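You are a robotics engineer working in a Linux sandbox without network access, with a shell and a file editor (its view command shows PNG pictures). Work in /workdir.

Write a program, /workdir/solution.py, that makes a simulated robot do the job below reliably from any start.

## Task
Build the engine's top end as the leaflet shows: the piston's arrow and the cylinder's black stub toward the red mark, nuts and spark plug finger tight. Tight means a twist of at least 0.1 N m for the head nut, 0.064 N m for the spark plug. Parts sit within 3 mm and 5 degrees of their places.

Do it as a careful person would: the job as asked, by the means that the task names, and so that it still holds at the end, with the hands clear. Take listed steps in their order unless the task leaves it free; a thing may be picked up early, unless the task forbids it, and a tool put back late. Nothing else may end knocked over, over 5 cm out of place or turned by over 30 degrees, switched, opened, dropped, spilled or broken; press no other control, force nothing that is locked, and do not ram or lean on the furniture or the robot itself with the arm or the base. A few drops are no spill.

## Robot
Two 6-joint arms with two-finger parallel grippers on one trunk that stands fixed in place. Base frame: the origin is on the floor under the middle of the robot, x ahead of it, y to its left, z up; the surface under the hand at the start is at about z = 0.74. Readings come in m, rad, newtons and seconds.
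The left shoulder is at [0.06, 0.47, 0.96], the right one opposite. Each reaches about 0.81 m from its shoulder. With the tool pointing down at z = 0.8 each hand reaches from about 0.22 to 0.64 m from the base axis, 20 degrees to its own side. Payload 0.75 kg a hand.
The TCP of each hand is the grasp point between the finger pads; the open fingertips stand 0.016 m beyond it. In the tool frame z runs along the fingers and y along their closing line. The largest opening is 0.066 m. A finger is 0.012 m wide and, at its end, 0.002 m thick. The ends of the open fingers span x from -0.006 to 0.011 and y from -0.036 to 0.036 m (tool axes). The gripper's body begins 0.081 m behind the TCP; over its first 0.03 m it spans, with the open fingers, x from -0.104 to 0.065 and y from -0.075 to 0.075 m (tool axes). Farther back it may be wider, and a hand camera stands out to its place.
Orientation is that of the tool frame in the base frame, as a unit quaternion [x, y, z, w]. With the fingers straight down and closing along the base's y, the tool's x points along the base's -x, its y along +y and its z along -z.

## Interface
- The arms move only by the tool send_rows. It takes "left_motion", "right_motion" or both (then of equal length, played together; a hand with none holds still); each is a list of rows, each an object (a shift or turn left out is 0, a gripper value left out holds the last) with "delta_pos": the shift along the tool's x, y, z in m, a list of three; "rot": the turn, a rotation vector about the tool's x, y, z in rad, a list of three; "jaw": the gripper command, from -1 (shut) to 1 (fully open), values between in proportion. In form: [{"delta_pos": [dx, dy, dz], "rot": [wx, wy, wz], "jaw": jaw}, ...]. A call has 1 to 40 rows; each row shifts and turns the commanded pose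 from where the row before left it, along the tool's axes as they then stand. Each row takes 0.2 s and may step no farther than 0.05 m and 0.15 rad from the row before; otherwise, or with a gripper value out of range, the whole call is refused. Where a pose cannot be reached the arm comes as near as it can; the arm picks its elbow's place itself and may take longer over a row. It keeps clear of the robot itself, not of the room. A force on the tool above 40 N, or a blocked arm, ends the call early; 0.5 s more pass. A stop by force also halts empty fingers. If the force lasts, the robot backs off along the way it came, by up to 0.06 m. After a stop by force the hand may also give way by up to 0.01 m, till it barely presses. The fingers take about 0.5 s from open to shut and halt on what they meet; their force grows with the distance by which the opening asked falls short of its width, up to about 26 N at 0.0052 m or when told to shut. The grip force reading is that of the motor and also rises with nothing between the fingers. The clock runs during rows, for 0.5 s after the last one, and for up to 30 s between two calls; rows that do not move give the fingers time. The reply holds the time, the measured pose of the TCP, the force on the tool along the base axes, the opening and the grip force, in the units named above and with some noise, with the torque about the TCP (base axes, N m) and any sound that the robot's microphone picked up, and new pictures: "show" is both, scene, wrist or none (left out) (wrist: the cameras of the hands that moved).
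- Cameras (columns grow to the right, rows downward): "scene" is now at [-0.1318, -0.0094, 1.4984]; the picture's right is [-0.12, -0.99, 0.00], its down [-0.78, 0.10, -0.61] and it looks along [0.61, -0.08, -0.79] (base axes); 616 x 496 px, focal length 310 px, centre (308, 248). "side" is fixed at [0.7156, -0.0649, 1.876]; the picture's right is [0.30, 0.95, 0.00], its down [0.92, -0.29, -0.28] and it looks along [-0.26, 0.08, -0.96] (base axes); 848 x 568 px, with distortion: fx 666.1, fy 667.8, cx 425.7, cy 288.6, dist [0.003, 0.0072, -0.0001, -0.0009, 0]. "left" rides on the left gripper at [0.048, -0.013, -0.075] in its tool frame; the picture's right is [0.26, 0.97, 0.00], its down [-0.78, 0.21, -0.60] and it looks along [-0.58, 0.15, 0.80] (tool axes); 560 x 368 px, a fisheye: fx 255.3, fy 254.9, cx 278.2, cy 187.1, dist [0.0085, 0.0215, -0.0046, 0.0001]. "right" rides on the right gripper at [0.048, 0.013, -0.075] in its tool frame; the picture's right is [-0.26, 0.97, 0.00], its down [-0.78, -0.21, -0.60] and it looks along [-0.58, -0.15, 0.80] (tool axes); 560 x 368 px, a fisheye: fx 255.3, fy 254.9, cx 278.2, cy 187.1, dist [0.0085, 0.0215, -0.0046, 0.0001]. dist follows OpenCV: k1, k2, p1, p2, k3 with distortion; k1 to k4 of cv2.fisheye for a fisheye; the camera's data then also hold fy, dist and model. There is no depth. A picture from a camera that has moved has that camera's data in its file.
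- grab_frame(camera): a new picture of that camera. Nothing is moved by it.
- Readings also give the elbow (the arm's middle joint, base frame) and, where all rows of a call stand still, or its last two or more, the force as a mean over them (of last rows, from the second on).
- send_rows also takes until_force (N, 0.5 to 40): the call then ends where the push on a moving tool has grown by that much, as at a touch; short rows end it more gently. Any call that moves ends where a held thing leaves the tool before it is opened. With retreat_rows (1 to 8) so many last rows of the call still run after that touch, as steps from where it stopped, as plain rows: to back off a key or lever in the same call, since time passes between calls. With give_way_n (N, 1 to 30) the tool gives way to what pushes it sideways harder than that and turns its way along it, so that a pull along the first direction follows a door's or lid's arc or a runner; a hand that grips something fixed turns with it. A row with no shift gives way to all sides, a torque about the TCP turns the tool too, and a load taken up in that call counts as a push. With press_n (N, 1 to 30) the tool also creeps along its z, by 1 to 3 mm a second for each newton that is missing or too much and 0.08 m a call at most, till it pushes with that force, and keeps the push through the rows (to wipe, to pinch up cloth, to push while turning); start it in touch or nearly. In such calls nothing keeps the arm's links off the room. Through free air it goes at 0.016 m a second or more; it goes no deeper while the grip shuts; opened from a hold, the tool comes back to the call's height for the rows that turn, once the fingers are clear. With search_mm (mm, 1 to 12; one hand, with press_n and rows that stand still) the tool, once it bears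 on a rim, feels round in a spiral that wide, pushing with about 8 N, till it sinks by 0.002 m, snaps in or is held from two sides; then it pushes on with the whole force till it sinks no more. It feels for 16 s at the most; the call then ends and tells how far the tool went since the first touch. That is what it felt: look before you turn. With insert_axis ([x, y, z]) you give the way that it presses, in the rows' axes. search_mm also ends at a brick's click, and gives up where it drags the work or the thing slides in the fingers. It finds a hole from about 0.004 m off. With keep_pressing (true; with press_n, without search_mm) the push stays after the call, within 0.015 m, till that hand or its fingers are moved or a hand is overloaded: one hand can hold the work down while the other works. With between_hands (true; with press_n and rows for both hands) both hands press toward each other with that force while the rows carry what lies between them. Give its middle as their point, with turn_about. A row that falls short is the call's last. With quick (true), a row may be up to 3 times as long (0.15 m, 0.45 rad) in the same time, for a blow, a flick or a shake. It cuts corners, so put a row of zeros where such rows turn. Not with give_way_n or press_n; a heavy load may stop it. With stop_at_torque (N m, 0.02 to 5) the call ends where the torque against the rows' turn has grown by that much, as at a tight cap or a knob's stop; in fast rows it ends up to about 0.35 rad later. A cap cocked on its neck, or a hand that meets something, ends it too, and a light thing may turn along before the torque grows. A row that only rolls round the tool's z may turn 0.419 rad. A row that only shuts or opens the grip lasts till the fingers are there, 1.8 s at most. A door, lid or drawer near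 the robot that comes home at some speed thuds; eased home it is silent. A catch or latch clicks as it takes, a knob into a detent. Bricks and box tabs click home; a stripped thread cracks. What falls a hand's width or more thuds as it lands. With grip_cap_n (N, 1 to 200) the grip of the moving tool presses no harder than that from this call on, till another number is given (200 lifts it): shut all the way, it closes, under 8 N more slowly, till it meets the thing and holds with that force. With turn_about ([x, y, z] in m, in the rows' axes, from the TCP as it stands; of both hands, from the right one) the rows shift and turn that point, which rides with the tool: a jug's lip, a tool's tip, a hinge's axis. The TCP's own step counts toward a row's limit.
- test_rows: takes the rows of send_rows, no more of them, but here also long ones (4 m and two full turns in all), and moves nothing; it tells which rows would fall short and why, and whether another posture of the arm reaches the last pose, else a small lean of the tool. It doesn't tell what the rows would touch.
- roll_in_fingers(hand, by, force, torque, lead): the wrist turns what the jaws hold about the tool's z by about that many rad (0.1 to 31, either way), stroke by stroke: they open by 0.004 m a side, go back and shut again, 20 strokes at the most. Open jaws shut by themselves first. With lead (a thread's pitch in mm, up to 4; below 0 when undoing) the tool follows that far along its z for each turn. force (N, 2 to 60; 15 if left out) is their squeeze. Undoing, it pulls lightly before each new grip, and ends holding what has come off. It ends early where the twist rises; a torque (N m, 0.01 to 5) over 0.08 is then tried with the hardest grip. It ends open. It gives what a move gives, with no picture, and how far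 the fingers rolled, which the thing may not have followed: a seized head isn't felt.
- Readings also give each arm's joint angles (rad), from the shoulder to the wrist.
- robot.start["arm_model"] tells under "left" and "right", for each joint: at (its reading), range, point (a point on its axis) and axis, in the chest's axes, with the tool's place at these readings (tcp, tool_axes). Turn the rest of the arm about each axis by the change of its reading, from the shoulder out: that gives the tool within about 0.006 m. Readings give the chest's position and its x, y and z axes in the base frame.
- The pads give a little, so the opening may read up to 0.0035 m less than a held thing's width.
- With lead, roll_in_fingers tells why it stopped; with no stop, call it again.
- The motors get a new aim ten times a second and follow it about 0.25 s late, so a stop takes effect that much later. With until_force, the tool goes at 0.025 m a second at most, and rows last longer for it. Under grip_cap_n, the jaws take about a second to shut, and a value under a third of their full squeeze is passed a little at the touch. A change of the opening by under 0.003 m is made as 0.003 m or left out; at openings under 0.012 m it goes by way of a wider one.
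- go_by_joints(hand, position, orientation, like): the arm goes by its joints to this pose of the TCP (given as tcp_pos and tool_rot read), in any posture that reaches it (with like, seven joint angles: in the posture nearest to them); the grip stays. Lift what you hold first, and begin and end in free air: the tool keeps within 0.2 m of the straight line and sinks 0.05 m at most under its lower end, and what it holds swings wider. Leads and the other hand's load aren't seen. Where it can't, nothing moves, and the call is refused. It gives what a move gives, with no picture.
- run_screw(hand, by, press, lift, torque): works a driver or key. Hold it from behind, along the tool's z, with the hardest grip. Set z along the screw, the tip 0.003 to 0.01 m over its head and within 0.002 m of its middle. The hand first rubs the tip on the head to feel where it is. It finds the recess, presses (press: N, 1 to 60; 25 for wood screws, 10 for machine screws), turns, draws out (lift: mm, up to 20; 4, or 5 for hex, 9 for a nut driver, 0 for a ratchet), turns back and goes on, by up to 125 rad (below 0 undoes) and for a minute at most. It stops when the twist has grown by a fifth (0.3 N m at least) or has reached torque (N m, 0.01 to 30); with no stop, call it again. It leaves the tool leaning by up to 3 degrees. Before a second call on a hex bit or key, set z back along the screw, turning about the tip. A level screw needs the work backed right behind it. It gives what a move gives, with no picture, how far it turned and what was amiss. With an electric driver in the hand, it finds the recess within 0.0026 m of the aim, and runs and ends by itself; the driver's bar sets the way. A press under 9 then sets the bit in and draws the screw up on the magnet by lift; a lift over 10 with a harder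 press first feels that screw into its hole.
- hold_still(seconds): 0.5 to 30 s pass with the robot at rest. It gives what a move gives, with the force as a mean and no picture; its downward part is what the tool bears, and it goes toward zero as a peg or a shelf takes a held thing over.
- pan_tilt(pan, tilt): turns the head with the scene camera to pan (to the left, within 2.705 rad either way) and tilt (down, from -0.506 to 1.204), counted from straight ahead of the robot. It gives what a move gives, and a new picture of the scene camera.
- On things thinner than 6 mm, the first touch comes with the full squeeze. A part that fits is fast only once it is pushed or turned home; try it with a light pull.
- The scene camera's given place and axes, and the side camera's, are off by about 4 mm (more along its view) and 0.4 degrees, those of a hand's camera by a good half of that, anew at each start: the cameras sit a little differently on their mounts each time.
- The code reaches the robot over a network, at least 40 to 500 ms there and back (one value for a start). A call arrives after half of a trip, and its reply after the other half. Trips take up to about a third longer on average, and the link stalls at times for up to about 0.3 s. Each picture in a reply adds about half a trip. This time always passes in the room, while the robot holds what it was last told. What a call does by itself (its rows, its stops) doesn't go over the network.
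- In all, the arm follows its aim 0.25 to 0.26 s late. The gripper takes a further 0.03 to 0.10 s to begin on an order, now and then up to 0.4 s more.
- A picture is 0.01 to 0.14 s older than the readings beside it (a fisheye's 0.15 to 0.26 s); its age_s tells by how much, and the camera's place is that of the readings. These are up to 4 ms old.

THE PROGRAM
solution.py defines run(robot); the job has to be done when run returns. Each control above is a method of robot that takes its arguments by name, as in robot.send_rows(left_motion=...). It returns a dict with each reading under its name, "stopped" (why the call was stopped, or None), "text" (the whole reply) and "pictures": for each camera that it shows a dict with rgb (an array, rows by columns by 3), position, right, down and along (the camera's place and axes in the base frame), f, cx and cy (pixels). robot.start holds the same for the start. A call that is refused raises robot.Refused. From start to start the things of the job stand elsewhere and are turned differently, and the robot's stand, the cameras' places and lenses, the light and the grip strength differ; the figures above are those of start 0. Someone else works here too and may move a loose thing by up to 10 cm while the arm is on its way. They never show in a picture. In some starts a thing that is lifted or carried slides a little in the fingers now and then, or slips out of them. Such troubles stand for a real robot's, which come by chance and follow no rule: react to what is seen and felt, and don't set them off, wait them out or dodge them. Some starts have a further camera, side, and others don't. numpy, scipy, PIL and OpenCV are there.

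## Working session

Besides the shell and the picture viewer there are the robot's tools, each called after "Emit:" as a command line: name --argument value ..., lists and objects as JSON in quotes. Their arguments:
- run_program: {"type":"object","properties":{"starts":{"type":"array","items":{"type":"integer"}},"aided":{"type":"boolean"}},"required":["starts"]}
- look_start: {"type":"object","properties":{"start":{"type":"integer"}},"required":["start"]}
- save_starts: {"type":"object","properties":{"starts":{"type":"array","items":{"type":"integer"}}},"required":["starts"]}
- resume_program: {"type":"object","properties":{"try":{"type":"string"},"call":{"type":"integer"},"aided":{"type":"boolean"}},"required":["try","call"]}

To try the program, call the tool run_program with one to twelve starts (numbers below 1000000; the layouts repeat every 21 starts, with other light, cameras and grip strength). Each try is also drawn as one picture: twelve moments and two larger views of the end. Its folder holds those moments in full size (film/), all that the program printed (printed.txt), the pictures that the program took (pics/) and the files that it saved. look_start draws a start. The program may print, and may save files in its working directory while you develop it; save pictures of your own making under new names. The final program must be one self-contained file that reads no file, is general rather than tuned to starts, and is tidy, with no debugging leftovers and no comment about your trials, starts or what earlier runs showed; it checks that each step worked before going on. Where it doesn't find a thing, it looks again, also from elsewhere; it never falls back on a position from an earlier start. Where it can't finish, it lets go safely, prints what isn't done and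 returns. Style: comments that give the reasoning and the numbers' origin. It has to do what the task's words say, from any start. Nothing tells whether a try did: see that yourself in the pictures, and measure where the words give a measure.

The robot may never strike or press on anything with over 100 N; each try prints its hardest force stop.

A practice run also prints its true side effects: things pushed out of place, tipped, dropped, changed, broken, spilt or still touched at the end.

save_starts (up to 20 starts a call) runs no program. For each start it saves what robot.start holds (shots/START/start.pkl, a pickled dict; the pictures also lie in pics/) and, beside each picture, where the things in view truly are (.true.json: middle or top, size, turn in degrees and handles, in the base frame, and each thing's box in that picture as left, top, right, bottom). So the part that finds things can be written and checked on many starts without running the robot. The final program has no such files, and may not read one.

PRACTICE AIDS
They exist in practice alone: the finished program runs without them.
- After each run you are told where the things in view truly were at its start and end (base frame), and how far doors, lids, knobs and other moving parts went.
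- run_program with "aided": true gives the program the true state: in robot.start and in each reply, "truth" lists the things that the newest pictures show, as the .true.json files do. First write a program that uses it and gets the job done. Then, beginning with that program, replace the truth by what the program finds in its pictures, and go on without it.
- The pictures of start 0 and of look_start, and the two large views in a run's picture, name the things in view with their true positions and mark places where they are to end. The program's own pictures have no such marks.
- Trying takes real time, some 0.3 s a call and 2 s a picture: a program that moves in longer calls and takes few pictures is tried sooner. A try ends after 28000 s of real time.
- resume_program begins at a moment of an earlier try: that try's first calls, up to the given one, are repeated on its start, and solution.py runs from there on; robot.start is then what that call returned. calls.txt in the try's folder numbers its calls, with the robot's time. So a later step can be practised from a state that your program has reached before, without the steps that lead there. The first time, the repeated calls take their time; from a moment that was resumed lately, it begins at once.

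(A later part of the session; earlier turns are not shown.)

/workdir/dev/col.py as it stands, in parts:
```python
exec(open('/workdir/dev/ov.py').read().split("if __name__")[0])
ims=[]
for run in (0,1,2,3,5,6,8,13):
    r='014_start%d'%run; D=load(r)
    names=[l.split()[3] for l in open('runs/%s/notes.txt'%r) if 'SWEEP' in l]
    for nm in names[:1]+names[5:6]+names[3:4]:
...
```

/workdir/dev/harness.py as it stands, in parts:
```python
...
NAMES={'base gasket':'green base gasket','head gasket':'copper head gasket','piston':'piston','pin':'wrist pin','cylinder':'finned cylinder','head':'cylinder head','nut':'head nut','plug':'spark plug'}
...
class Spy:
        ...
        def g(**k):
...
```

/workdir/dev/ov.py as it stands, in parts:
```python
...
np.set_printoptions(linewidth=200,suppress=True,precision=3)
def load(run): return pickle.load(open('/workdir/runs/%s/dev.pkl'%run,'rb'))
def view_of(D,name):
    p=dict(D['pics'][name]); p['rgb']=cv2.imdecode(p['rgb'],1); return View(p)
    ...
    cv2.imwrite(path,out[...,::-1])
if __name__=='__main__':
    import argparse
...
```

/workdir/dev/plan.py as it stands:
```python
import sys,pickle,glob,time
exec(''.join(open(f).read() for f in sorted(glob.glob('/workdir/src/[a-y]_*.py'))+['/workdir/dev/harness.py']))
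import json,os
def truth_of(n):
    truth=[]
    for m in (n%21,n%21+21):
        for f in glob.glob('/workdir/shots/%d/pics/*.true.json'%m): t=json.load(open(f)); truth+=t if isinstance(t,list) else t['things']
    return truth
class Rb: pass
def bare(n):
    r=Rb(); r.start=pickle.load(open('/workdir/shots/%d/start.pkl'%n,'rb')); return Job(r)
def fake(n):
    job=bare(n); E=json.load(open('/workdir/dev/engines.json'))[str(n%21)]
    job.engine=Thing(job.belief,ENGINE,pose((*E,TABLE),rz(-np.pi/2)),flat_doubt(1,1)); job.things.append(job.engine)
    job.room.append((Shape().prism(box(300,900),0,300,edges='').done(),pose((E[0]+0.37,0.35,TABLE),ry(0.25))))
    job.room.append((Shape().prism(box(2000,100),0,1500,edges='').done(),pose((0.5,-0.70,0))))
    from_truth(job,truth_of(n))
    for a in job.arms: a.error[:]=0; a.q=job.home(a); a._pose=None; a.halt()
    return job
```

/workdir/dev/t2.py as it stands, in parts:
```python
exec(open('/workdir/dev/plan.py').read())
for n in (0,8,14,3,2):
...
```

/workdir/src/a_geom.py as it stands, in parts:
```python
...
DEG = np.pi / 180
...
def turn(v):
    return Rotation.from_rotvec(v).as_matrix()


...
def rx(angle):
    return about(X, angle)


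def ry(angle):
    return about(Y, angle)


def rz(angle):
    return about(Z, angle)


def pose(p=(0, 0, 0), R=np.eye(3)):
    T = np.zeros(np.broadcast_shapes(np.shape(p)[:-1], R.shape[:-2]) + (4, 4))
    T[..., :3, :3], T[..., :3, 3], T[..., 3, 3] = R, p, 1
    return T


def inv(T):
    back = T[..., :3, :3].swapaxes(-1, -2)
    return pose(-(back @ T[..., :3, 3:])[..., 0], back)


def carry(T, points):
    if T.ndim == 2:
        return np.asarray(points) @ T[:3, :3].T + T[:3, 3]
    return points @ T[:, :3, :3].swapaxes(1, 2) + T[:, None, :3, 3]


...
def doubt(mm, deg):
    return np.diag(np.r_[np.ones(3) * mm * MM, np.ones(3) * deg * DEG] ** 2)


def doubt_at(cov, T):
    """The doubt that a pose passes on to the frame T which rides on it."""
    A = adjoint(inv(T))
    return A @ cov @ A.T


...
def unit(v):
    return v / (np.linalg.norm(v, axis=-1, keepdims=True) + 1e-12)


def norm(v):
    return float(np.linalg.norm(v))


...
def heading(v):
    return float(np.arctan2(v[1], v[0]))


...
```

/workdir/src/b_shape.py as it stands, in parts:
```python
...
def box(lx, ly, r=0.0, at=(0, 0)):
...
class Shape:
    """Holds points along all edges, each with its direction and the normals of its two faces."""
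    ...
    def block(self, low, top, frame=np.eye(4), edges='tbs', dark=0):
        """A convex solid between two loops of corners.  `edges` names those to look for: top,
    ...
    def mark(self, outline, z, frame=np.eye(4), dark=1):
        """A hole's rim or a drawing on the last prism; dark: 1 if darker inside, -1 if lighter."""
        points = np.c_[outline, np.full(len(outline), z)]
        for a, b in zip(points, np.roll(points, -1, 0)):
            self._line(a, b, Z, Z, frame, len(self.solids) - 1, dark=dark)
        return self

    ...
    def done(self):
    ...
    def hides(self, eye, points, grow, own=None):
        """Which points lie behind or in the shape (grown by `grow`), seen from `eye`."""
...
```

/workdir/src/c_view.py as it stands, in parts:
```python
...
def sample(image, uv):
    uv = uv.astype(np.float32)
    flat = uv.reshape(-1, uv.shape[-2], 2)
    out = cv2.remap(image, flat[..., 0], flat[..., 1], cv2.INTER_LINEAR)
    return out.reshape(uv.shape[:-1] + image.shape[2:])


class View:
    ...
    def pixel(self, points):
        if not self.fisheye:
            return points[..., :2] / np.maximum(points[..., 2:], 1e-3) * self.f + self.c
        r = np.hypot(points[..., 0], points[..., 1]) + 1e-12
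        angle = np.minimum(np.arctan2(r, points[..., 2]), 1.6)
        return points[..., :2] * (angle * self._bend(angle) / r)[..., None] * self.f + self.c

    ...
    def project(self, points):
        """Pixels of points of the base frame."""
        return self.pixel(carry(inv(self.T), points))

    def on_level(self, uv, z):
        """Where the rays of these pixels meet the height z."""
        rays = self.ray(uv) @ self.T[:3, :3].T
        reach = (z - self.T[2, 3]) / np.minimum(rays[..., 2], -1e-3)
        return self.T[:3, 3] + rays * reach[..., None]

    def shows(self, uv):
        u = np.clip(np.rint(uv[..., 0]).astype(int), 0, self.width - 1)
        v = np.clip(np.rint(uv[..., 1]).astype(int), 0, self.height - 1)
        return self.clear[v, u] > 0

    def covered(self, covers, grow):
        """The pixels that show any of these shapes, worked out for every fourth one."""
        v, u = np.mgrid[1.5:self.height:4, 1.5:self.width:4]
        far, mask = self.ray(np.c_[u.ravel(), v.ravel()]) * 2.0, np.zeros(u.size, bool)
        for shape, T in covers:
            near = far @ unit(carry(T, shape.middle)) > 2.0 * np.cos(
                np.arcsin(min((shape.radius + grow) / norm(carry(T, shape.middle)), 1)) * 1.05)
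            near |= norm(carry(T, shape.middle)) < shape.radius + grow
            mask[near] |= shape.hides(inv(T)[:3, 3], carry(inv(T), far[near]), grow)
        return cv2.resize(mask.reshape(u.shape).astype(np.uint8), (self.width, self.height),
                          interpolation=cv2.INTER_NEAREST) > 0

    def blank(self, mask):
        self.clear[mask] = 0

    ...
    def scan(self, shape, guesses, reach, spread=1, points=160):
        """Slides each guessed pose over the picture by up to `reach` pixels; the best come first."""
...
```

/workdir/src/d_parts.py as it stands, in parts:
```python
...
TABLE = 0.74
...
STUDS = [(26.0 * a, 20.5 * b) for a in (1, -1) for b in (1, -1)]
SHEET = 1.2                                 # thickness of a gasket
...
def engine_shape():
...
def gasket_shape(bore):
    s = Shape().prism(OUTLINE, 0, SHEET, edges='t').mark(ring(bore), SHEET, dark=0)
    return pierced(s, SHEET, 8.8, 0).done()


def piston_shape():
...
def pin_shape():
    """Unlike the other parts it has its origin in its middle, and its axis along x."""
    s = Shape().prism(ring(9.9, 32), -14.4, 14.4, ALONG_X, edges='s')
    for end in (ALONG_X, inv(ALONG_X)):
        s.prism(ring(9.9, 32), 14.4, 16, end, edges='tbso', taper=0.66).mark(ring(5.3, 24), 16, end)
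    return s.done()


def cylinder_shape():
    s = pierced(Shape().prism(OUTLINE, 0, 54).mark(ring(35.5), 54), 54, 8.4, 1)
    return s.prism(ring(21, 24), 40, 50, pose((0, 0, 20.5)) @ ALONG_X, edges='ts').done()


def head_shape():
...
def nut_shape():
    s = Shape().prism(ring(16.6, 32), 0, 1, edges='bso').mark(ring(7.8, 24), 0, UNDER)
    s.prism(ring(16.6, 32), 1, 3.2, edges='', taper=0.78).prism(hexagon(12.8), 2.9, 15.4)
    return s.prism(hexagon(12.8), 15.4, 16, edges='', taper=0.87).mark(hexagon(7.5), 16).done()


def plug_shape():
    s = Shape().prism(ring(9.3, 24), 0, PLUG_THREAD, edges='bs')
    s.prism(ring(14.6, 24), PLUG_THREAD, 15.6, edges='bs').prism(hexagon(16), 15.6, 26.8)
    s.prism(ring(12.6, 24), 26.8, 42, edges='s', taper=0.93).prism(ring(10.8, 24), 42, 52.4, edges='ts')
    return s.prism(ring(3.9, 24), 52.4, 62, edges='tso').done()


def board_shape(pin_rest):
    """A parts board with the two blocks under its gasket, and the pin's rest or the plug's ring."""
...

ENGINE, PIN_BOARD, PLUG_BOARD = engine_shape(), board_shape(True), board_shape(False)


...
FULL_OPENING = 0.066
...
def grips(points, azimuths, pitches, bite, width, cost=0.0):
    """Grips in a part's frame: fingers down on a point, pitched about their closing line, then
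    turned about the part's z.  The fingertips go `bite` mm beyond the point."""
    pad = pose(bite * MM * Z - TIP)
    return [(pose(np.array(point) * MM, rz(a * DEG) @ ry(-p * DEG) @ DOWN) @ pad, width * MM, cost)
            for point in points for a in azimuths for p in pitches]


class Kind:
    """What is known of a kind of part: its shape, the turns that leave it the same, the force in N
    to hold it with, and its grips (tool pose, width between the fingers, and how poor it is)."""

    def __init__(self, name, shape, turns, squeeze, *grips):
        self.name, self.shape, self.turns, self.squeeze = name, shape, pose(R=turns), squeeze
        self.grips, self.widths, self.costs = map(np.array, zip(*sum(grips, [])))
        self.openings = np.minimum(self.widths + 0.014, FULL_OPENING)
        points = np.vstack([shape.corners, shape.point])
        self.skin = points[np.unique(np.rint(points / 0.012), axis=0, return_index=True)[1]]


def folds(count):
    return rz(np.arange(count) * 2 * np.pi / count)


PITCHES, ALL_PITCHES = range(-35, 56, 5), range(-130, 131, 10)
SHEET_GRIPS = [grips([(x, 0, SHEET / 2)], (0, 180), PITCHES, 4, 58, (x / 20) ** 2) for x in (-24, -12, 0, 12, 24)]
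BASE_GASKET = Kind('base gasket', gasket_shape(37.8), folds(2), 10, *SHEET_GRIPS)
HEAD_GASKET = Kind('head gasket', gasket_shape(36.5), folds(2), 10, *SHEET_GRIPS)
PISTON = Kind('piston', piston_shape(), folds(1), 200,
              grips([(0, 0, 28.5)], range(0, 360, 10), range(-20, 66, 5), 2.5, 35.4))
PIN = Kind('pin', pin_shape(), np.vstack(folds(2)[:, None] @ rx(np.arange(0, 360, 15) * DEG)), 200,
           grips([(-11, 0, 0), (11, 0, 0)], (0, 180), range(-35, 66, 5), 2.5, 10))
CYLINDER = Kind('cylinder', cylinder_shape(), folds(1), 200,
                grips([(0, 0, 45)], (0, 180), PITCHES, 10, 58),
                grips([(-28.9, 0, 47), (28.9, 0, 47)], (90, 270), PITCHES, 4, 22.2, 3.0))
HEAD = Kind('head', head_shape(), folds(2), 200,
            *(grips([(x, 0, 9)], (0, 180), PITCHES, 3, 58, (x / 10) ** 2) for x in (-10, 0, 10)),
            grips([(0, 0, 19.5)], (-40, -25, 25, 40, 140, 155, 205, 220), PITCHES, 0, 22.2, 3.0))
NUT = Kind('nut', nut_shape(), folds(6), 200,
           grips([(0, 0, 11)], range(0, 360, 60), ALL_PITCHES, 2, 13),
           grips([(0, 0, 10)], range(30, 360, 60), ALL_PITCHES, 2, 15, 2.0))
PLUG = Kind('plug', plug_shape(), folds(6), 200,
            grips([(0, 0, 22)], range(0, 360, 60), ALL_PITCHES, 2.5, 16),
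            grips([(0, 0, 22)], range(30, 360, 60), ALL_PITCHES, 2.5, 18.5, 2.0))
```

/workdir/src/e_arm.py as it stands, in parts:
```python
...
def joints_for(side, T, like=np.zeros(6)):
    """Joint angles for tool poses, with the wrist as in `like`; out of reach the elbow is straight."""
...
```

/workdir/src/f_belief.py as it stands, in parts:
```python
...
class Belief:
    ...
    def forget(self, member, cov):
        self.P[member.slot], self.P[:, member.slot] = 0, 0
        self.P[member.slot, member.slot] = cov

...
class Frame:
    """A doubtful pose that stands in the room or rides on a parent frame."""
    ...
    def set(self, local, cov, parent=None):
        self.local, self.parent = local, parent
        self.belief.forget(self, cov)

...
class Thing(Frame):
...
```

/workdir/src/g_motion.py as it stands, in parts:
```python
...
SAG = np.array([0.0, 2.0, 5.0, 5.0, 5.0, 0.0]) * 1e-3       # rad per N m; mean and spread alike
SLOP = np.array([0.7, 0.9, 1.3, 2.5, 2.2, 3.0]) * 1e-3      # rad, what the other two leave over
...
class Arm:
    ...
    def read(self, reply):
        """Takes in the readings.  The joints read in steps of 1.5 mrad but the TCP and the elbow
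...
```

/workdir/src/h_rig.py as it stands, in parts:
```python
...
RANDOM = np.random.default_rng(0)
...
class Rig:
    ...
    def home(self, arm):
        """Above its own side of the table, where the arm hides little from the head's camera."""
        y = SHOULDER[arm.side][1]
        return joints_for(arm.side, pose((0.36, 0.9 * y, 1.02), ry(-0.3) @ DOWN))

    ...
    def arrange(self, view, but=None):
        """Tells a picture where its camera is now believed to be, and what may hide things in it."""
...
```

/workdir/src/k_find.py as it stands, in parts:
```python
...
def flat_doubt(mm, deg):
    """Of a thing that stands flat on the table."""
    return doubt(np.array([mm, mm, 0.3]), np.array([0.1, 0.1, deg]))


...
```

View /workdir/view/a.png

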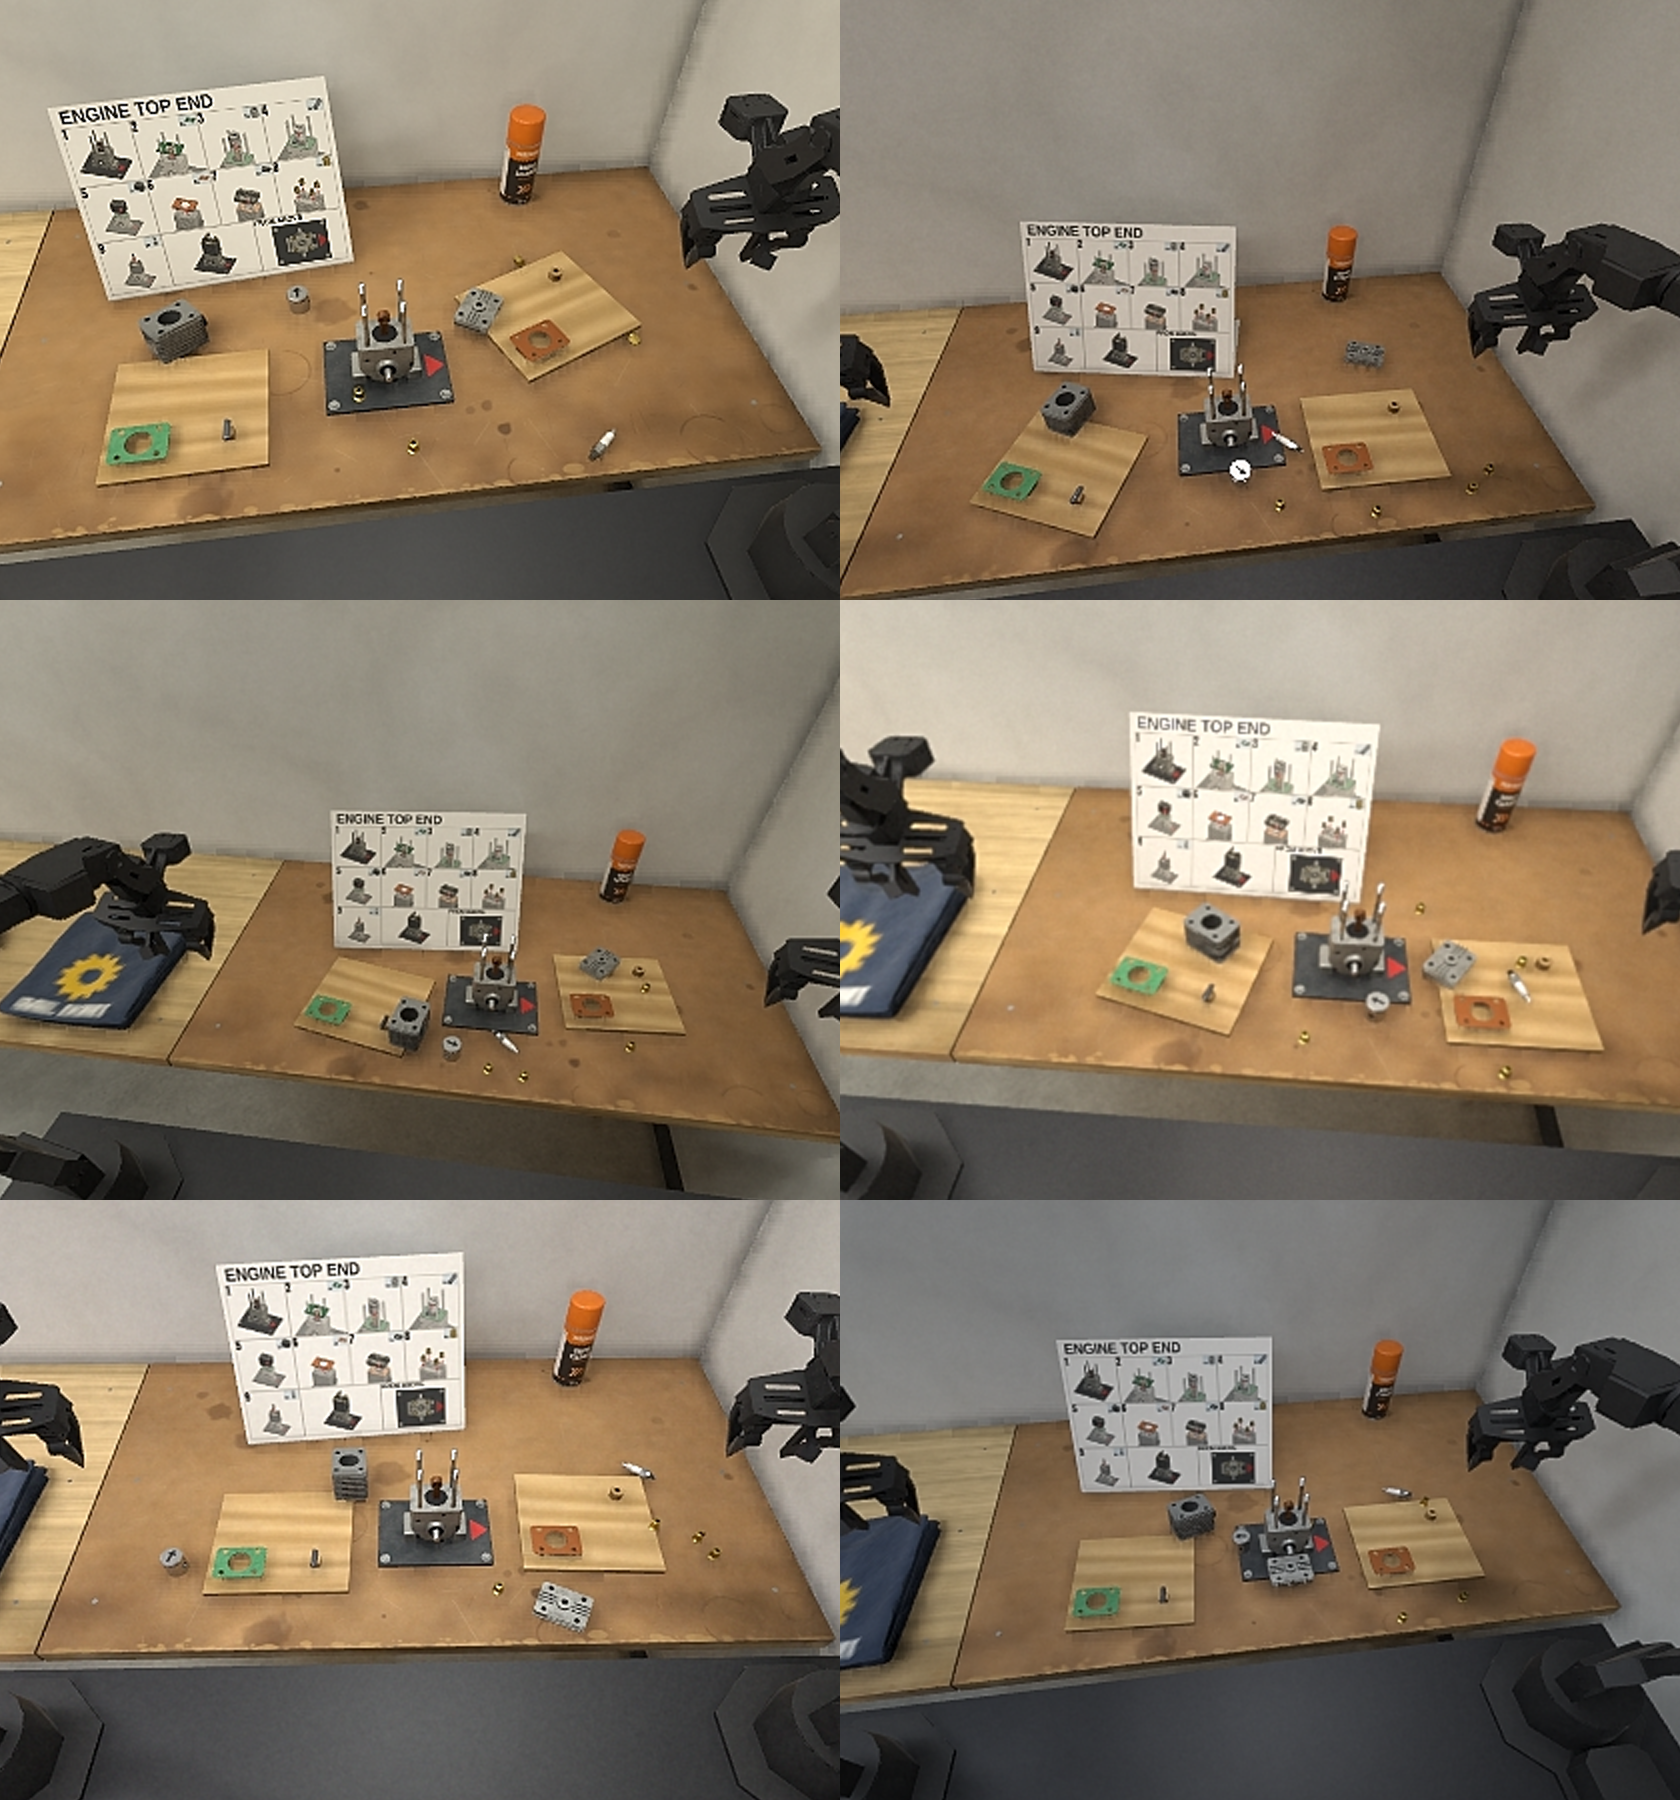

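```bash
cd /workdir; cp -r src dev/src_014; python - <<'E'
p='src/c_view.py'; s=open(p).read()
a=s.index('    def covered('); b=s.index('    def blank(')
s=s[:a]+'''    def covered(self, covers, grow, level=-1.0):
        """The pixels that show any of these shapes above a height, worked out for every fourth."""
        v, u = np.mgrid[1.5:self.height:4, 1.5:self.width:4]
        ends, mask = carry(inv(self.T), self.on_level(np.c_[u.ravel(), v.ravel()], level)), np.zeros(u.size, bool)
        for shape, T in covers:
            middle, radius = carry(T, shape.middle), shape.radius + grow
            near = (unit(ends) @ middle) ** 2 > middle @ middle - radius ** 2
            mask[near] |= shape.hides(inv(T)[:3, 3], carry(inv(T), ends[near]), grow)
        return cv2.resize(mask.reshape(u.shape).astype(np.uint8), (self.width, self.height),
                          interpolation=cv2.INTER_NEAREST) > 0

    def outline(self, shape, T):
        """The pixels that a small shape fills."""
        mask = np.zeros((self.height, self.width), np.uint8)
        for _, _, corners in shape.solids:
            cv2.fillConvexPoly(mask, cv2.convexHull(np.rint(self.pixel(carry(T, corners))).astype(np.int32)), 1)
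        return mask

'''+s[b:]
open(p,'w').write(s)

p='src/d_parts.py'; s=open(p).read()
s=s.replace('''ENGINE, PIN_BOARD, PLUG_BOARD = engine_shape(), board_shape(True), board_shape(False)
''','''def leaflet_shape():
    """An A3 sheet that leans back on a prop; x runs backward from the middle of its foot."""
    side = np.array([(0, 0), (135, 265), (193, 0)])
    s = Shape().block(*(np.insert(side, 1, y, axis=1) for y in (-210.0, 210.0)), edges='')
    return s.mark(box(297, 420, at=(148.5, 0)), 0.3, pose(R=ry(-63 * DEG)), dark=-1).done()


ENGINE, PIN_BOARD, PLUG_BOARD, LEAFLET = engine_shape(), board_shape(True), board_shape(False), leaflet_shape()
''')
a=s.index('class Kind:')
s=s[:a]+'''class Kind:
    """What is known of a kind of part: its shape and colour, the turns that leave it the same, the
    ways it may lie, the force in N to hold it with, and its grips (tool pose, width between the
    fingers, and how poor a grip it is)."""

    def __init__(self, name, shape, colour, turns, rests, squeeze, *grips):
        self.name, self.shape, self.colour, self.squeeze = name, shape, colour, squeeze
        self.turns, self.rests = pose(R=turns), pose(R=np.vstack(rests)) @ pose(-shape.middle)
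        self.grips, self.widths, self.costs = map(np.array, zip(*sum(grips, [])))
        self.openings = np.minimum(self.widths + 0.014, FULL_OPENING)
        points = np.vstack([shape.corners, shape.point])
        self.skin = points[np.unique(np.rint(points / 0.012), axis=0, return_index=True)[1]]


def spun(step, span=360):
    return rz(np.arange(0, span, step) * DEG)


def lying(rolls):
    """On its side, with these turns about its own axis, and pointing any way."""
    return np.vstack(spun(12)[:, None] @ ry(np.pi / 2) @ rolls)


PITCHES, ALL_PITCHES = range(-35, 56, 5), range(-130, 131, 10)
SHEET_GRIPS = [grips([(x, 0, SHEET / 2)], (0, 180), PITCHES, 4, 58, (x / 20) ** 2) for x in (-24, -12, 0, 12, 24)]
BASE_GASKET = Kind('base gasket', gasket_shape(37.8), 'green', spun(180), [spun(6, 180)], 10, *SHEET_GRIPS)
HEAD_GASKET = Kind('head gasket', gasket_shape(36.5), 'copper', spun(180), [spun(6, 180)], 10, *SHEET_GRIPS)
PISTON = Kind('piston', piston_shape(), 'grey', spun(360), [spun(12), lying(spun(90))], 200,
              grips([(0, 0, 28.5)], range(0, 360, 10), range(-20, 66, 5), 2.5, 35.4))
PIN = Kind('pin', pin_shape(), 'grey', np.vstack(spun(180)[:, None] @ rx(np.arange(0, 360, 15) * DEG)),
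           [spun(10, 180)], 200, grips([(-11, 0, 0), (11, 0, 0)], (0, 180), range(-35, 66, 5), 2.5, 10))
CYLINDER = Kind('cylinder', cylinder_shape(), 'grey', spun(360), [spun(6)], 200,
                grips([(0, 0, 45)], (0, 180), PITCHES, 10, 58),
                grips([(-28.9, 0, 47), (28.9, 0, 47)], (90, 270), PITCHES, 4, 22.2, 3.0))
HEAD = Kind('head', head_shape(), 'grey', spun(180), [spun(6, 180)], 200,
            *(grips([(x, 0, 11)], (0, 180), PITCHES, 3, 58, (x / 10) ** 2) for x in (-10, 0, 10)),
            grips([(0, 0, 20.5)], (-40, -25, 25, 40, 140, 155, 205, 220), PITCHES, 0, 22.2, 3.0))
NUT = Kind('nut', nut_shape(), 'brass', spun(60), [spun(10, 60), lying(spun(60, 60)), spun(15, 60) @ rx(np.pi)], 200,
           grips([(0, 0, 11)], range(0, 360, 60), ALL_PITCHES, 2, 13),
           grips([(0, 0, 10)], range(30, 360, 60), ALL_PITCHES, 2, 15, 2.0))
PLUG = Kind('plug', plug_shape(), 'grey', spun(60), [lying(spun(30, 60))], 200,
            grips([(0, 0, 22)], range(0, 360, 60), ALL_PITCHES, 2.5, 16),
            grips([(0, 0, 22)], range(30, 360, 60), ALL_PITCHES, 2.5, 18.5, 2.0))
# The large ones come first, so that no small part is seen in a large one's details.
PARTS = [CYLINDER, HEAD, BASE_GASKET, HEAD_GASKET, PISTON, PLUG, PIN] + [NUT] * len(STUDS)
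'''
open(p,'w').write(s)
E
cat > src/j_spot.py <<'E'

# ----------------------------------------------------------------------------------------------
# Telling parts in a picture: colour says where to try, and a part's edges and outline must fit.
# ----------------------------------------------------------------------------------------------

LYING_DOUBT = doubt(np.array([4, 4, 6]), 8)


def ramp(value, low, high):
    return np.clip((value - low) / (high - low), 0, 1)


def wood_in(view):
    """Redness and blueness against green, which don't change with the light's strength, and the
    pixels that may be wood."""
    logs = np.log(view.soft + 12)
    red, blue = logs[..., 0] - logs[..., 1], logs[..., 2] - logs[..., 1]
    return red, blue, (red > 0.1) & (blue < -0.18) & (view.clear > 0)


def tints(view, plate):
    """How much of each part's colour each pixel has, from 0 to 1.  Colours count from that of the
    wood, which takes out the camera's cast; on the engine's dark plate, metal is what is bright."""
    red, blue, wood = wood_in(view)
    red, blue = red - np.median(red[wood]), blue - np.median(blue[wood])
    grey, bright = ramp(blue, 0.1, 0.22), view.soft.mean(2)
    if plate.sum() > 100:
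        grey[plate] *= ramp(bright[plate] / np.percentile(bright[plate], 35), 1.3, 1.7)
    return {'grey': grey, 'green': ramp(-red, 0.33, 0.48), 'brass': ramp(-blue - red, 0.15, 0.35) * (blue < -0.1),
            'copper': ramp(red - np.maximum(blue, 0), 0.08, 0.18)}


def peaks(view, tint, shape, low, high):
    """The places on the table, within these bounds, where most of a tint lies under a shape."""
    x, y = np.meshgrid(*(np.arange(a, b, 0.003) for a, b in zip(low, high)))
    places = np.dstack([x, y, np.full_like(x, TABLE + 0.008 + (shape.high - shape.low).min() / 2)])
    uv = view.project(places)
    blurred = cv2.GaussianBlur(sample(tint.astype(np.float32), uv) * view.shows(uv), (0, 0), shape.radius / 0.007)
    top = (blurred == cv2.dilate(blurred, np.ones((7, 7)))) & (blurred > 0.07)
    top &= np.linalg.norm(places - view.T[:3, 3], axis=2) < 0.42
    return places[top][np.argsort(-blurred[top])][:6]


def contrast(view, tint, unknown, shape, T):
    """How much more of the tint lies within a shape's outline than round it; none if it is cut off."""
    inside = view.outline(shape, T)
    around = (cv2.dilate(inside, np.ones((9, 9))) > cv2.dilate(inside, np.ones((3, 3)))) & ~unknown
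    if not view.shows(view.pixel(carry(T, shape.corners))).all() or unknown[inside > 0].mean() > 0.3:
        return 0.0
    return float(tint[(inside > 0) & ~unknown].mean() - tint[around].mean()) if around.any() else 0.0


def recognise(view, kind, place, tint, unknown):
    """The best fit of a part near a place.  It is tried all ways that it may lie, and then tilted,
    for it may rest on an edge."""
    shape, centred = kind.shape, pose(kind.shape.middle)
    pixels = view.f[0] / norm(place - view.T[:3, 3])        # to a metre
    spread = int(shape.radius * pixels > 40) + 1
    found = view.scan(shape, inv(view.T) @ pose(place) @ kind.rests, int((0.005 + shape.radius / 4) * pixels), spread)
    for degrees, spread in ((9, spread), (4, 1)):
        tilted = [T @ centred @ pose(R=turn(v)) @ inv(centred)
                  for _, T in found[:8] for v in RANDOM.normal(0, degrees * DEG, (5, 3))]
        found = view.scan(shape, [T for _, T in found[:8]] + tilted, 4, spread)
    fits = [view.fit(shape, T, doubt_at(LYING_DOUBT, inv(centred)), width=1.7) for _, T in found[:6]]
    for fit in fits:
        fit.contrast = contrast(view, tint, unknown, shape, fit.T)
    return max(fits, key=lambda fit: fit.score + 0.3 * fit.contrast, default=None)
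E
cat > dev/det.py <<'E'
exec(open('/workdir/dev/plan.py').read()); exec('def load'+open('/workdir/dev/ov.py').read().split("if __name__")[0].split('def load')[1])
def prep(run):
    D=load(run); n=int(run.split('start')[1]); job=bare(n%21)
    f=[f for f in D['fits'] if f['what']=='engine' and f['good'] and f['pic']<'024'][-1]; E=f['cam']@f['T']
    job.engine=Thing(job.belief,ENGINE,pose((*E[:2,3],TABLE),rz(heading(E[:3,0]))),flat_doubt(1,0.3)); job.things.append(job.engine)
    truth={}
    for f in D['fits']:
        if f['pic']<'055':
            for t in f['truth'] or []: truth[(t['name'],)+tuple(np.round(t['centre'],2))]=t
    return D,job,list(truth.values())
def pose_view(D,job,name):
    f=[f for f in D['fits'] if f['pic']==name][-1]; v=view_of(D,name); v.name=name
    for a in job.arms: a.error[:]=0; a.q=job.home(a); a._pose=None; job.belief.forget(a,np.diag(np.r_[SLOP,SAG*0+1e-6,SLOP]**2))
    if 'scene' in name: v.camera=Frame(job.belief,f['cam'],doubt(3,0.4))
    else:
        a=getattr(job,name[4:]); h=[g for g in D['fits'] if g['pic']==name and g['what']=='hand '+a.side]
        if h: a.camera.set(inv(h[0]['T']),doubt(0.2,0.1),a)
        a.q=joints_for(a.side,f['cam']@inv(a.camera.local)); a._pose=None; v.camera=a.camera
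    job.arrange(v); return v
if __name__=='__main__':
  ims=[]
  for run in sys.argv[1:]:
    run='014_start'+run; D,job,truth=prep(run)
    t=[t for t in truth if 'leaflet' in t['name']][0]; job.things.append(Thing(job.belief,LEAFLET,pose((*t['centre'][:2],TABLE),rz((t['yaw']+90)*DEG))@pose((-0.0965,0,0)),flat_doubt(2,1)))
    E=job.engine.T[:3,3]
    for name in [l.split()[3] for l in open('runs/%s/notes.txt'%run) if 'SWEEP' in l]:
        v=pose_view(D,job,name); t0=time.time()
        unknown=v.covered(v.covers,0.004,TABLE+0.016)|(v.clear==0)
        uv=np.dstack(np.meshgrid(np.arange(v.width),np.arange(v.height))); ground=v.on_level(uv,TABLE)
        unknown|=(ground[...,0]<E[0]-0.215)|(ground[...,1]<-0.62)|(ground[...,0]>0.85)|(ground[...,1]>0.55)
        plate=v.covered([(ENGINE,inv(v.T)@job.engine.T)],0.002)&~unknown
        T=tints(v,plate)
        for kind in PARTS[:8]:
            tint=T[kind.colour]*~unknown
            for place in peaks(v,tint,kind.shape,(E[0]-0.22,-0.62),(0.78,0.55)):
                f=recognise(v,kind,place,tint,unknown)
                if f is None: continue
                W=v.T@f.T; m=carry(W,kind.shape.middle)
                tr=min([t for t in truth if t['name'] in NAMES.values()],key=lambda t:norm(t['centre']-m)); d=norm(tr['centre']-m)
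                ok=tr['name']==NAMES[kind.name] and d<0.02
                print(run[9:],name,kind.name.replace(' ','_'),'OK' if ok else 'NO','%.2f %.2f n%d d%.0f'%(f.score,f.contrast,f.count,d*1e3),tr['name'].replace(' ','_'),'yaw %.0f/%.0f tilt %.0f/%.0f z%.0f'%(heading(W[:3,0])/DEG,tr['yaw'],np.arccos(W[2,2])/DEG,tr['tilt'],(m[2]-TABLE)*1e3),'%.1fs'%(time.time()-t0),flush=True)
E
(time python dev/det.py 0 1 2 3 > /tmp/d1.txt) 2>&1 | grep real & python dev/det.py 5 6 8 13 > /tmp/d2.txt; wait; cat /tmp/d1.txt /tmp/d2.txt > /tmp/d.txt; wc -l /tmp/d.txt; grep OK /tmp/d1.txt | head -70
```

```text
real	6m16.775s
1649 /tmp/d.txt
0 024_right head OK 0.67 0.92 n216 d8 cylinder_head yaw 147/-33 tilt 1/0 z20 1.4s
0 024_right head_gasket OK 0.72 0.70 n139 d8 copper_head_gasket yaw 113/-67 tilt 1/0 z22 2.4s
0 024_right nut OK 0.49 0.59 n25 d11 head_nut yaw -57/-158 tilt 98/98 z15 7.7s
0 024_right nut OK 0.67 0.39 n35 d13 head_nut yaw -7/29 tilt 9/0 z17 7.9s
0 026_right nut OK 0.48 0.61 n26 d10 head_nut yaw 108/-70 tilt 89/90 z18 5.5s
0 026_right nut OK 0.58 0.64 n37 d11 head_nut yaw -62/-158 tilt 93/98 z15 5.7s
0 028_right base_gasket OK 0.79 0.00 n90 d10 green_base_gasket yaw 91/-89 tilt 1/0 z20 1.2s
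0 028_right nut OK 0.66 0.39 n35 d5 head_nut yaw 3/157 tilt 2/0 z19 6.2s
0 028_right nut OK 0.51 0.46 n41 d9 head_nut yaw 5/29 tilt 3/0 z16 6.5s
0 030_right cylinder OK 0.66 0.76 n135 d14 finned_cylinder yaw 128/-53 tilt 7/7 z31 0.7s
0 030_right base_gasket OK 0.82 0.69 n105 d6 green_base_gasket yaw 91/-89 tilt 0/0 z21 2.3s
0 030_right base_gasket OK 0.72 0.70 n103 d15 green_base_gasket yaw 91/-89 tilt 2/0 z14 2.7s
0 030_right piston OK 0.60 0.45 n78 d6 piston yaw 4/2 tilt 1/0 z19 4.3s
0 032_right nut OK 0.60 0.63 n32 d10 head_nut yaw 17/-70 tilt 80/90 z17 1.9s
0 035_left cylinder OK 0.90 0.90 n192 d7 finned_cylinder yaw -52/-53 tilt 7/7 z32 0.7s
0 037_left cylinder OK 0.82 0.92 n182 d6 finned_cylinder yaw -53/-53 tilt 7/7 z32 0.7s
0 037_left base_gasket OK 0.85 0.67 n159 d7 green_base_gasket yaw 91/-89 tilt 1/0 z23 2.2s
0 037_left base_gasket OK 0.85 0.67 n159 d7 green_base_gasket yaw 91/-89 tilt 1/0 z22 2.6s
0 039_left cylinder OK 0.85 0.00 n165 d6 finned_cylinder yaw -53/-53 tilt 7/7 z33 0.7s
0 039_left piston OK 0.64 0.63 n102 d6 piston yaw 4/2 tilt 1/0 z18 6.1s
0 042_right head OK 0.57 0.00 n188 d12 cylinder_head yaw 147/-33 tilt 1/0 z18 2.4s
0 042_right head_gasket OK 0.76 0.70 n119 d10 copper_head_gasket yaw 113/-67 tilt 1/0 z21 4.0s
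0 042_right plug OK 0.65 0.84 n73 d10 spark_plug yaw 33/-49 tilt 85/90 z12 7.2s
0 042_right nut OK 0.42 0.59 n30 d10 head_nut yaw 107/-158 tilt 93/98 z16 10.0s
0 042_right nut OK 0.55 0.33 n32 d18 head_nut yaw 56/29 tilt 3/0 z19 10.3s
0 044_right head OK 0.65 0.95 n210 d9 cylinder_head yaw 147/-33 tilt 6/0 z19 1.9s
0 044_right head_gasket OK 0.81 0.67 n158 d7 copper_head_gasket yaw 113/-67 tilt 1/0 z22 3.5s
0 044_right nut OK 0.43 0.57 n30 d12 head_nut yaw 90/-158 tilt 95/98 z15 8.2s
0 044_right nut OK 0.62 0.39 n38 d17 head_nut yaw 60/29 tilt 2/0 z18 8.5s
0 048_right piston OK 0.61 0.49 n91 d6 piston yaw 1/2 tilt 1/0 z18 3.4s
0 050_right nut OK 0.76 0.40 n21 d10 head_nut yaw 45/157 tilt 19/0 z15 3.2s
0 050_right nut OK 0.74 0.19 n31 d8 head_nut yaw 53/29 tilt 9/0 z11 3.5s
0 052_right head OK 0.58 0.96 n219 d8 cylinder_head yaw 147/-33 tilt 7/0 z19 2.5s
0 052_right head_gasket OK 0.72 0.70 n149 d8 copper_head_gasket yaw 113/-67 tilt 1/0 z22 4.5s
0 052_right plug OK 0.62 0.84 n59 d12 spark_plug yaw 37/-49 tilt 87/90 z13 8.2s
0 052_right nut OK 0.57 0.53 n27 d9 head_nut yaw 11/-70 tilt 87/90 z16 10.8s
1 024_left cylinder OK 0.63 0.00 n129 d11 finned_cylinder yaw 152/-28 tilt 1/0 z42 1.2s
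1 024_left base_gasket OK 0.74 0.69 n147 d2 green_base_gasket yaw 67/-113 tilt 1/0 z23 4.4s
1 024_left base_gasket OK 0.74 0.69 n148 d3 green_base_gasket yaw 67/-113 tilt 1/0 z24 4.7s
1 024_left nut OK 0.48 0.00 n22 d16 head_nut yaw -98/32 tilt 91/0 z16 11.3s
1 036_left cylinder OK 0.81 0.00 n125 d9 finned_cylinder yaw -29/-28 tilt 7/0 z43 0.7s
1 036_left base_gasket OK 0.75 0.00 n77 d7 green_base_gasket yaw 67/-113 tilt 4/0 z17 2.8s
1 038_left cylinder OK 0.77 0.00 n115 d4 finned_cylinder yaw -29/-28 tilt 1/0 z37 0.7s
1 038_left base_gasket OK 0.75 0.00 n75 d6 green_base_gasket yaw 67/-113 tilt 2/0 z18 5.4s
1 038_left piston OK 0.56 0.79 n103 d15 piston yaw -140/-133 tilt 16/14 z12 6.5s
1 038_left plug OK 0.49 0.00 n47 d3 spark_plug yaw 13/119 tilt 79/79 z14 10.6s
1 038_left pin OK 0.43 0.68 n25 d16 wrist_pin yaw 165/-113 tilt 19/90 z11 12.0s
1 038_left nut OK 0.44 0.59 n35 d10 head_nut yaw 37/32 tilt 8/0 z17 12.5s
1 042_left cylinder OK 0.79 0.74 n149 d3 finned_cylinder yaw -28/-28 tilt 1/0 z38 0.6s
1 042_left base_gasket OK 0.74 0.70 n122 d3 green_base_gasket yaw 67/-113 tilt 1/0 z20 2.7s
1 042_left base_gasket OK 0.77 0.69 n123 d2 green_base_gasket yaw 67/-113 tilt 0/0 z24 3.1s
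1 042_left pin OK 0.65 0.82 n27 d10 wrist_pin yaw 154/-113 tilt 9/90 z17 8.4s
2 024_right head OK 0.72 0.86 n188 d4 cylinder_head yaw 141/141 tilt 1/0 z21 2.3s
2 024_right head_gasket OK 0.85 0.60 n141 d3 copper_head_gasket yaw 94/-87 tilt 1/0 z23 3.3s
2 024_right head_gasket OK 0.84 0.60 n141 d3 copper_head_gasket yaw 94/-87 tilt 2/0 z23 3.6s
2 024_right piston OK 0.68 0.00 n43 d4 piston yaw 97/-112 tilt 5/0 z18 4.6s
2 024_right plug OK 0.61 0.00 n57 d9 spark_plug yaw -50/-44 tilt 87/90 z15 6.4s
2 024_right nut OK 0.65 0.76 n33 d4 head_nut yaw 49/143 tilt 0/0 z18 7.8s
2 024_right nut OK 0.74 0.48 n34 d14 head_nut yaw -9/133 tilt 3/0 z18 8.1s
2 024_right nut OK 0.72 0.52 n35 d13 head_nut yaw -4/85 tilt 1/0 z18 8.3s
2 024_right nut OK 0.61 0.51 n19 d6 head_nut yaw 26/67 tilt 176/0 z14 8.6s
2 026_right head OK 0.69 0.90 n262 d5 cylinder_head yaw 141/141 tilt 3/0 z21 1.4s
2 026_right nut OK 0.61 0.75 n46 d4 head_nut yaw -3/143 tilt 1/0 z18 5.5s
2 028_right cylinder OK 0.76 0.00 n158 d10 finned_cylinder yaw 168/-12 tilt 1/0 z37 0.8s
2 028_right base_gasket OK 0.83 0.00 n61 d11 green_base_gasket yaw 79/-102 tilt 1/0 z17 5.4s
2 028_right piston OK 0.65 0.71 n110 d4 piston yaw -111/-112 tilt 1/0 z15 6.6s
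2 028_right plug OK 0.60 0.83 n61 d6 spark_plug yaw -37/-44 tilt 93/90 z13 10.4s
2 028_right nut OK 0.62 0.57 n38 d10 head_nut yaw -1/85 tilt 0/0 z17 12.8s
2 028_right nut OK 0.67 0.54 n43 d8 head_nut yaw 48/133 tilt 2/0 z15 13.1s
2 031_left base_gasket OK 0.79 0.00 n139 d4 green_base_gasket yaw 79/-102 tilt 1/0 z21 2.6s
```

```bash
cd /workdir; python - <<'E'
import collections
R=[l.split() for l in open('/tmp/d.txt')]
for k in 'cylinder head base_gasket head_gasket piston plug pin nut'.split():
    ok=sorted((float(r[4]),float(r[5])) for r in R if r[2]==k and r[3]=='OK' and float(r[5])>0)
    print(k,len(ok),'OK lowest product',sorted(ok,key=lambda a:a[0]*a[1])[:7])
    no=sorted(([float(r[4]),float(r[5]),r[0],r[1],r[6],r[7],r[8],r[-2]] for r in R if r[2]==k and r[3]=='NO'),key=lambda a:-a[0]*a[1])
    for a in no[:9]: print('    NO',*a)
    print('   per start',collections.Counter(r[0] for r in R if r[2]==k and r[3]=='OK' and float(r[5])>0.25))
E
grep "cylinder OK\|piston OK" /tmp/d.txt | awk '$6>0 {print $1,$2,$3,$5,$6,$11,$13}' | column -c 200
```

```text
cylinder 17 OK lowest product [(0.71, 0.68), (0.66, 0.76), (0.76, 0.76), (0.79, 0.74), (0.8, 0.81), (0.77, 0.89), (0.8, 0.89)]
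    NO 0.37 0.66 0 044_right n199 d14 cylinder_head z27
    NO 0.39 0.56 2 024_right n153 d11 cylinder_head z13
    NO 0.36 0.6 13 031_right n188 d35 cylinder_head z25
    NO 0.34 0.63 0 024_right n189 d12 cylinder_head z17
    NO 0.32 0.65 3 050_right n218 d18 cylinder_head z33
    NO 0.32 0.65 5 040_right n208 d31 cylinder_head z31
    NO 0.35 0.59 2 026_right n207 d14 cylinder_head z26
    NO 0.44 0.42 2 048_right n121 d28 cylinder_head z23
    NO 0.41 0.44 8 053_left n111 d31 cylinder_head z25
   per start Counter({'8': 4, '0': 3, '5': 3, '3': 2, '6': 2, '1': 1, '2': 1, '13': 1})
head 11 OK lowest product [(0.57, 0.79), (0.71, 0.66), (0.58, 0.96), (0.63, 0.96), (0.67, 0.92), (0.65, 0.95), (0.72, 0.86)]
    NO 0.35 0.51 3 053_left n179 d34 finned_cylinder z31
    NO 0.32 0.48 8 051_left n189 d22 finned_cylinder z28
    NO 0.28 0.53 5 031_left n240 d19 finned_cylinder z33
    NO 0.33 0.43 6 038_left n221 d16 finned_cylinder z35
    NO 0.3 0.42 0 037_left n219 d33 finned_cylinder z24
    NO 0.3 0.42 2 050_right n243 d24 finned_cylinder z34
    NO 0.21 0.59 2 028_right n275 d20 finned_cylinder z20
    NO 0.27 0.41 0 035_left n245 d22 finned_cylinder z10
    NO 0.29 0.38 8 044_right n236 d42 finned_cylinder z30
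   per start Counter({'0': 3, '8': 3, '2': 2, '3': 1, '5': 1, '13': 1})
base_gasket 21 OK lowest product [(0.71, 0.66), (0.7, 0.67), (0.73, 0.67), (0.73, 0.67), (0.72, 0.7), (0.74, 0.69), (0.74, 0.69)]
    NO 0.43 0.0 0 035_left n59 d34 green_base_gasket z9
    NO 0.47 0.0 6 038_left n56 d33 green_base_gasket z17
    NO 0.52 0.0 8 031_left n50 d31 green_base_gasket z13
   per start Counter({'0': 4, '1': 4, '3': 4, '5': 3, '2': 2, '6': 2, '8': 2})
head_gasket 17 OK lowest product [(0.95, 0.04), (0.89, 0.25), (0.89, 0.29), (0.63, 0.71), (0.89, 0.54), (0.78, 0.62), (0.78, 0.62)]
    NO 0.5 0.13 8 048_right n75 d40 head_nut z16
    NO 0.42 0.14 2 044_right n80 d126 copper_head_gasket z13
    NO 0.48 0.0 0 024_right n40 d125 head_nut z10
    NO 0.62 0.0 0 044_right n29 d123 head_nut z9
    NO 0.46 0.0 0 052_right n56 d127 cylinder_head z9
    NO 0.48 0.0 2 050_right n45 d103 spark_plug z5
    NO 0.0 0.07 3 026_right n0 d83 piston z-5
    NO 0.28 0.0 3 050_right n29 d90 piston z8
    NO 0.48 0.0 5 024_right n41 d124 head_nut z12
   per start Counter({'0': 4, '2': 4, '8': 4, '5': 2, '6': 1})
piston 20 OK lowest product [(0.61, 0.43), (0.6, 0.45), (0.61, 0.49), (0.65, 0.48), (0.72, 0.49), (0.63, 0.56), (0.68, 0.53)]
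    NO 0.68 0.48 8 044_right n57 d28 cylinder_head z27
    NO 0.61 0.51 0 044_right n55 d23 cylinder_head z27
    NO 0.45 0.67 0 042_right n49 d21 cylinder_head z27
    NO 0.62 0.46 5 040_right n61 d24 cylinder_head z21
    NO 0.54 0.5 3 042_right n59 d24 cylinder_head z27
    NO 0.44 0.6 2 052_right n69 d22 cylinder_head z16
    NO 0.51 0.45 13 025_right n70 d19 cylinder_head z27
    NO 0.53 0.4 3 024_right n61 d23 cylinder_head z29
    NO 0.42 0.49 0 052_right n56 d26 cylinder_head z31
   per start Counter({'5': 4, '0': 3, '2': 3, '3': 3, '6': 2, '8': 2, '13': 2, '1': 1})
plug 12 OK lowest product [(0.47, 0.81), (0.61, 0.71), (0.57, 0.76), (0.53, 0.85), (0.59, 0.79), (0.6, 0.83), (0.57, 0.88)]
    NO 0.47 0.68 5 035_left n40 d24 piston z11
    NO 0.5 0.56 3 050_right n29 d165 head_nut z7
    NO 0.46 0.58 3 035_left n40 d201 finned_cylinder z9
    NO 0.4 0.66 3 033_left n46 d173 finned_cylinder z15
    NO 0.39 0.67 1 024_left n50 d231 finned_cylinder z20
    NO 0.39 0.67 6 024_left n60 d197 wrist_pin z15
    NO 0.43 0.59 6 038_left n38 d210 finned_cylinder z8
    NO 0.38 0.65 1 038_left n48 d233 finned_cylinder z18
    NO 0.38 0.65 1 038_left n48 d236 finned_cylinder z17
   per start Counter({'5': 3, '0': 2, '2': 2, '3': 2, '8': 2, '13': 1})
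pin 10 OK lowest product [(0.43, 0.68), (0.52, 0.65), (0.67, 0.51), (0.54, 0.71), (0.61, 0.7), (0.74, 0.62), (0.73, 0.68)]
    NO 0.62 0.88 2 024_right n25 d8 spark_plug z15
    NO 0.73 0.74 0 042_right n26 d15 spark_plug z16
    NO 0.75 0.72 8 028_right n25 d7 spark_plug z15
    NO 0.65 0.82 5 044_right n21 d18 spark_plug z14
    NO 0.72 0.73 6 024_left n22 d196 wrist_pin z15
    NO 0.63 0.82 8 024_right n20 d149 head_nut z15
    NO 0.67 0.77 8 040_right n24 d17 spark_plug z15
    NO 0.71 0.71 3 024_right n15 d128 head_nut z5
    NO 0.74 0.67 13 028_right n29 d13 spark_plug z19
   per start Counter({'1': 2, '3': 2, '6': 2, '8': 2, '2': 1, '5': 1})
nut 77 OK lowest product [(0.85, 0.13), (0.74, 0.19), (0.68, 0.25), (0.76, 0.23), (0.55, 0.33), (0.44, 0.47), (0.73, 0.31)]
    NO 0.45 0.13 0 028_right n22 d35 green_base_gasket z11
    NO 0.49 0.11 2 040_right n27 d48 head_nut z22
    NO 0.51 0.1 2 040_right n23 d64 head_nut z12
    NO 0.42 0.11 0 030_right n26 d37 green_base_gasket z12
    NO 0.33 0.13 3 026_right n22 d40 green_base_gasket z12
    NO 0.45 0.07 3 026_right n28 d26 green_base_gasket z12
    NO 0.44 0.07 3 053_left n20 d34 green_base_gasket z16
    NO 0.41 0.07 5 051_left n25 d37 green_base_gasket z17
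    NO 0.35 0.07 5 051_left n35 d36 green_base_gasket z13
   per start Counter({'2': 15, '0': 13, '3': 11, '5': 11, '8': 11, '13': 6, '6': 5, '1': 1})bash: column: command not found
```

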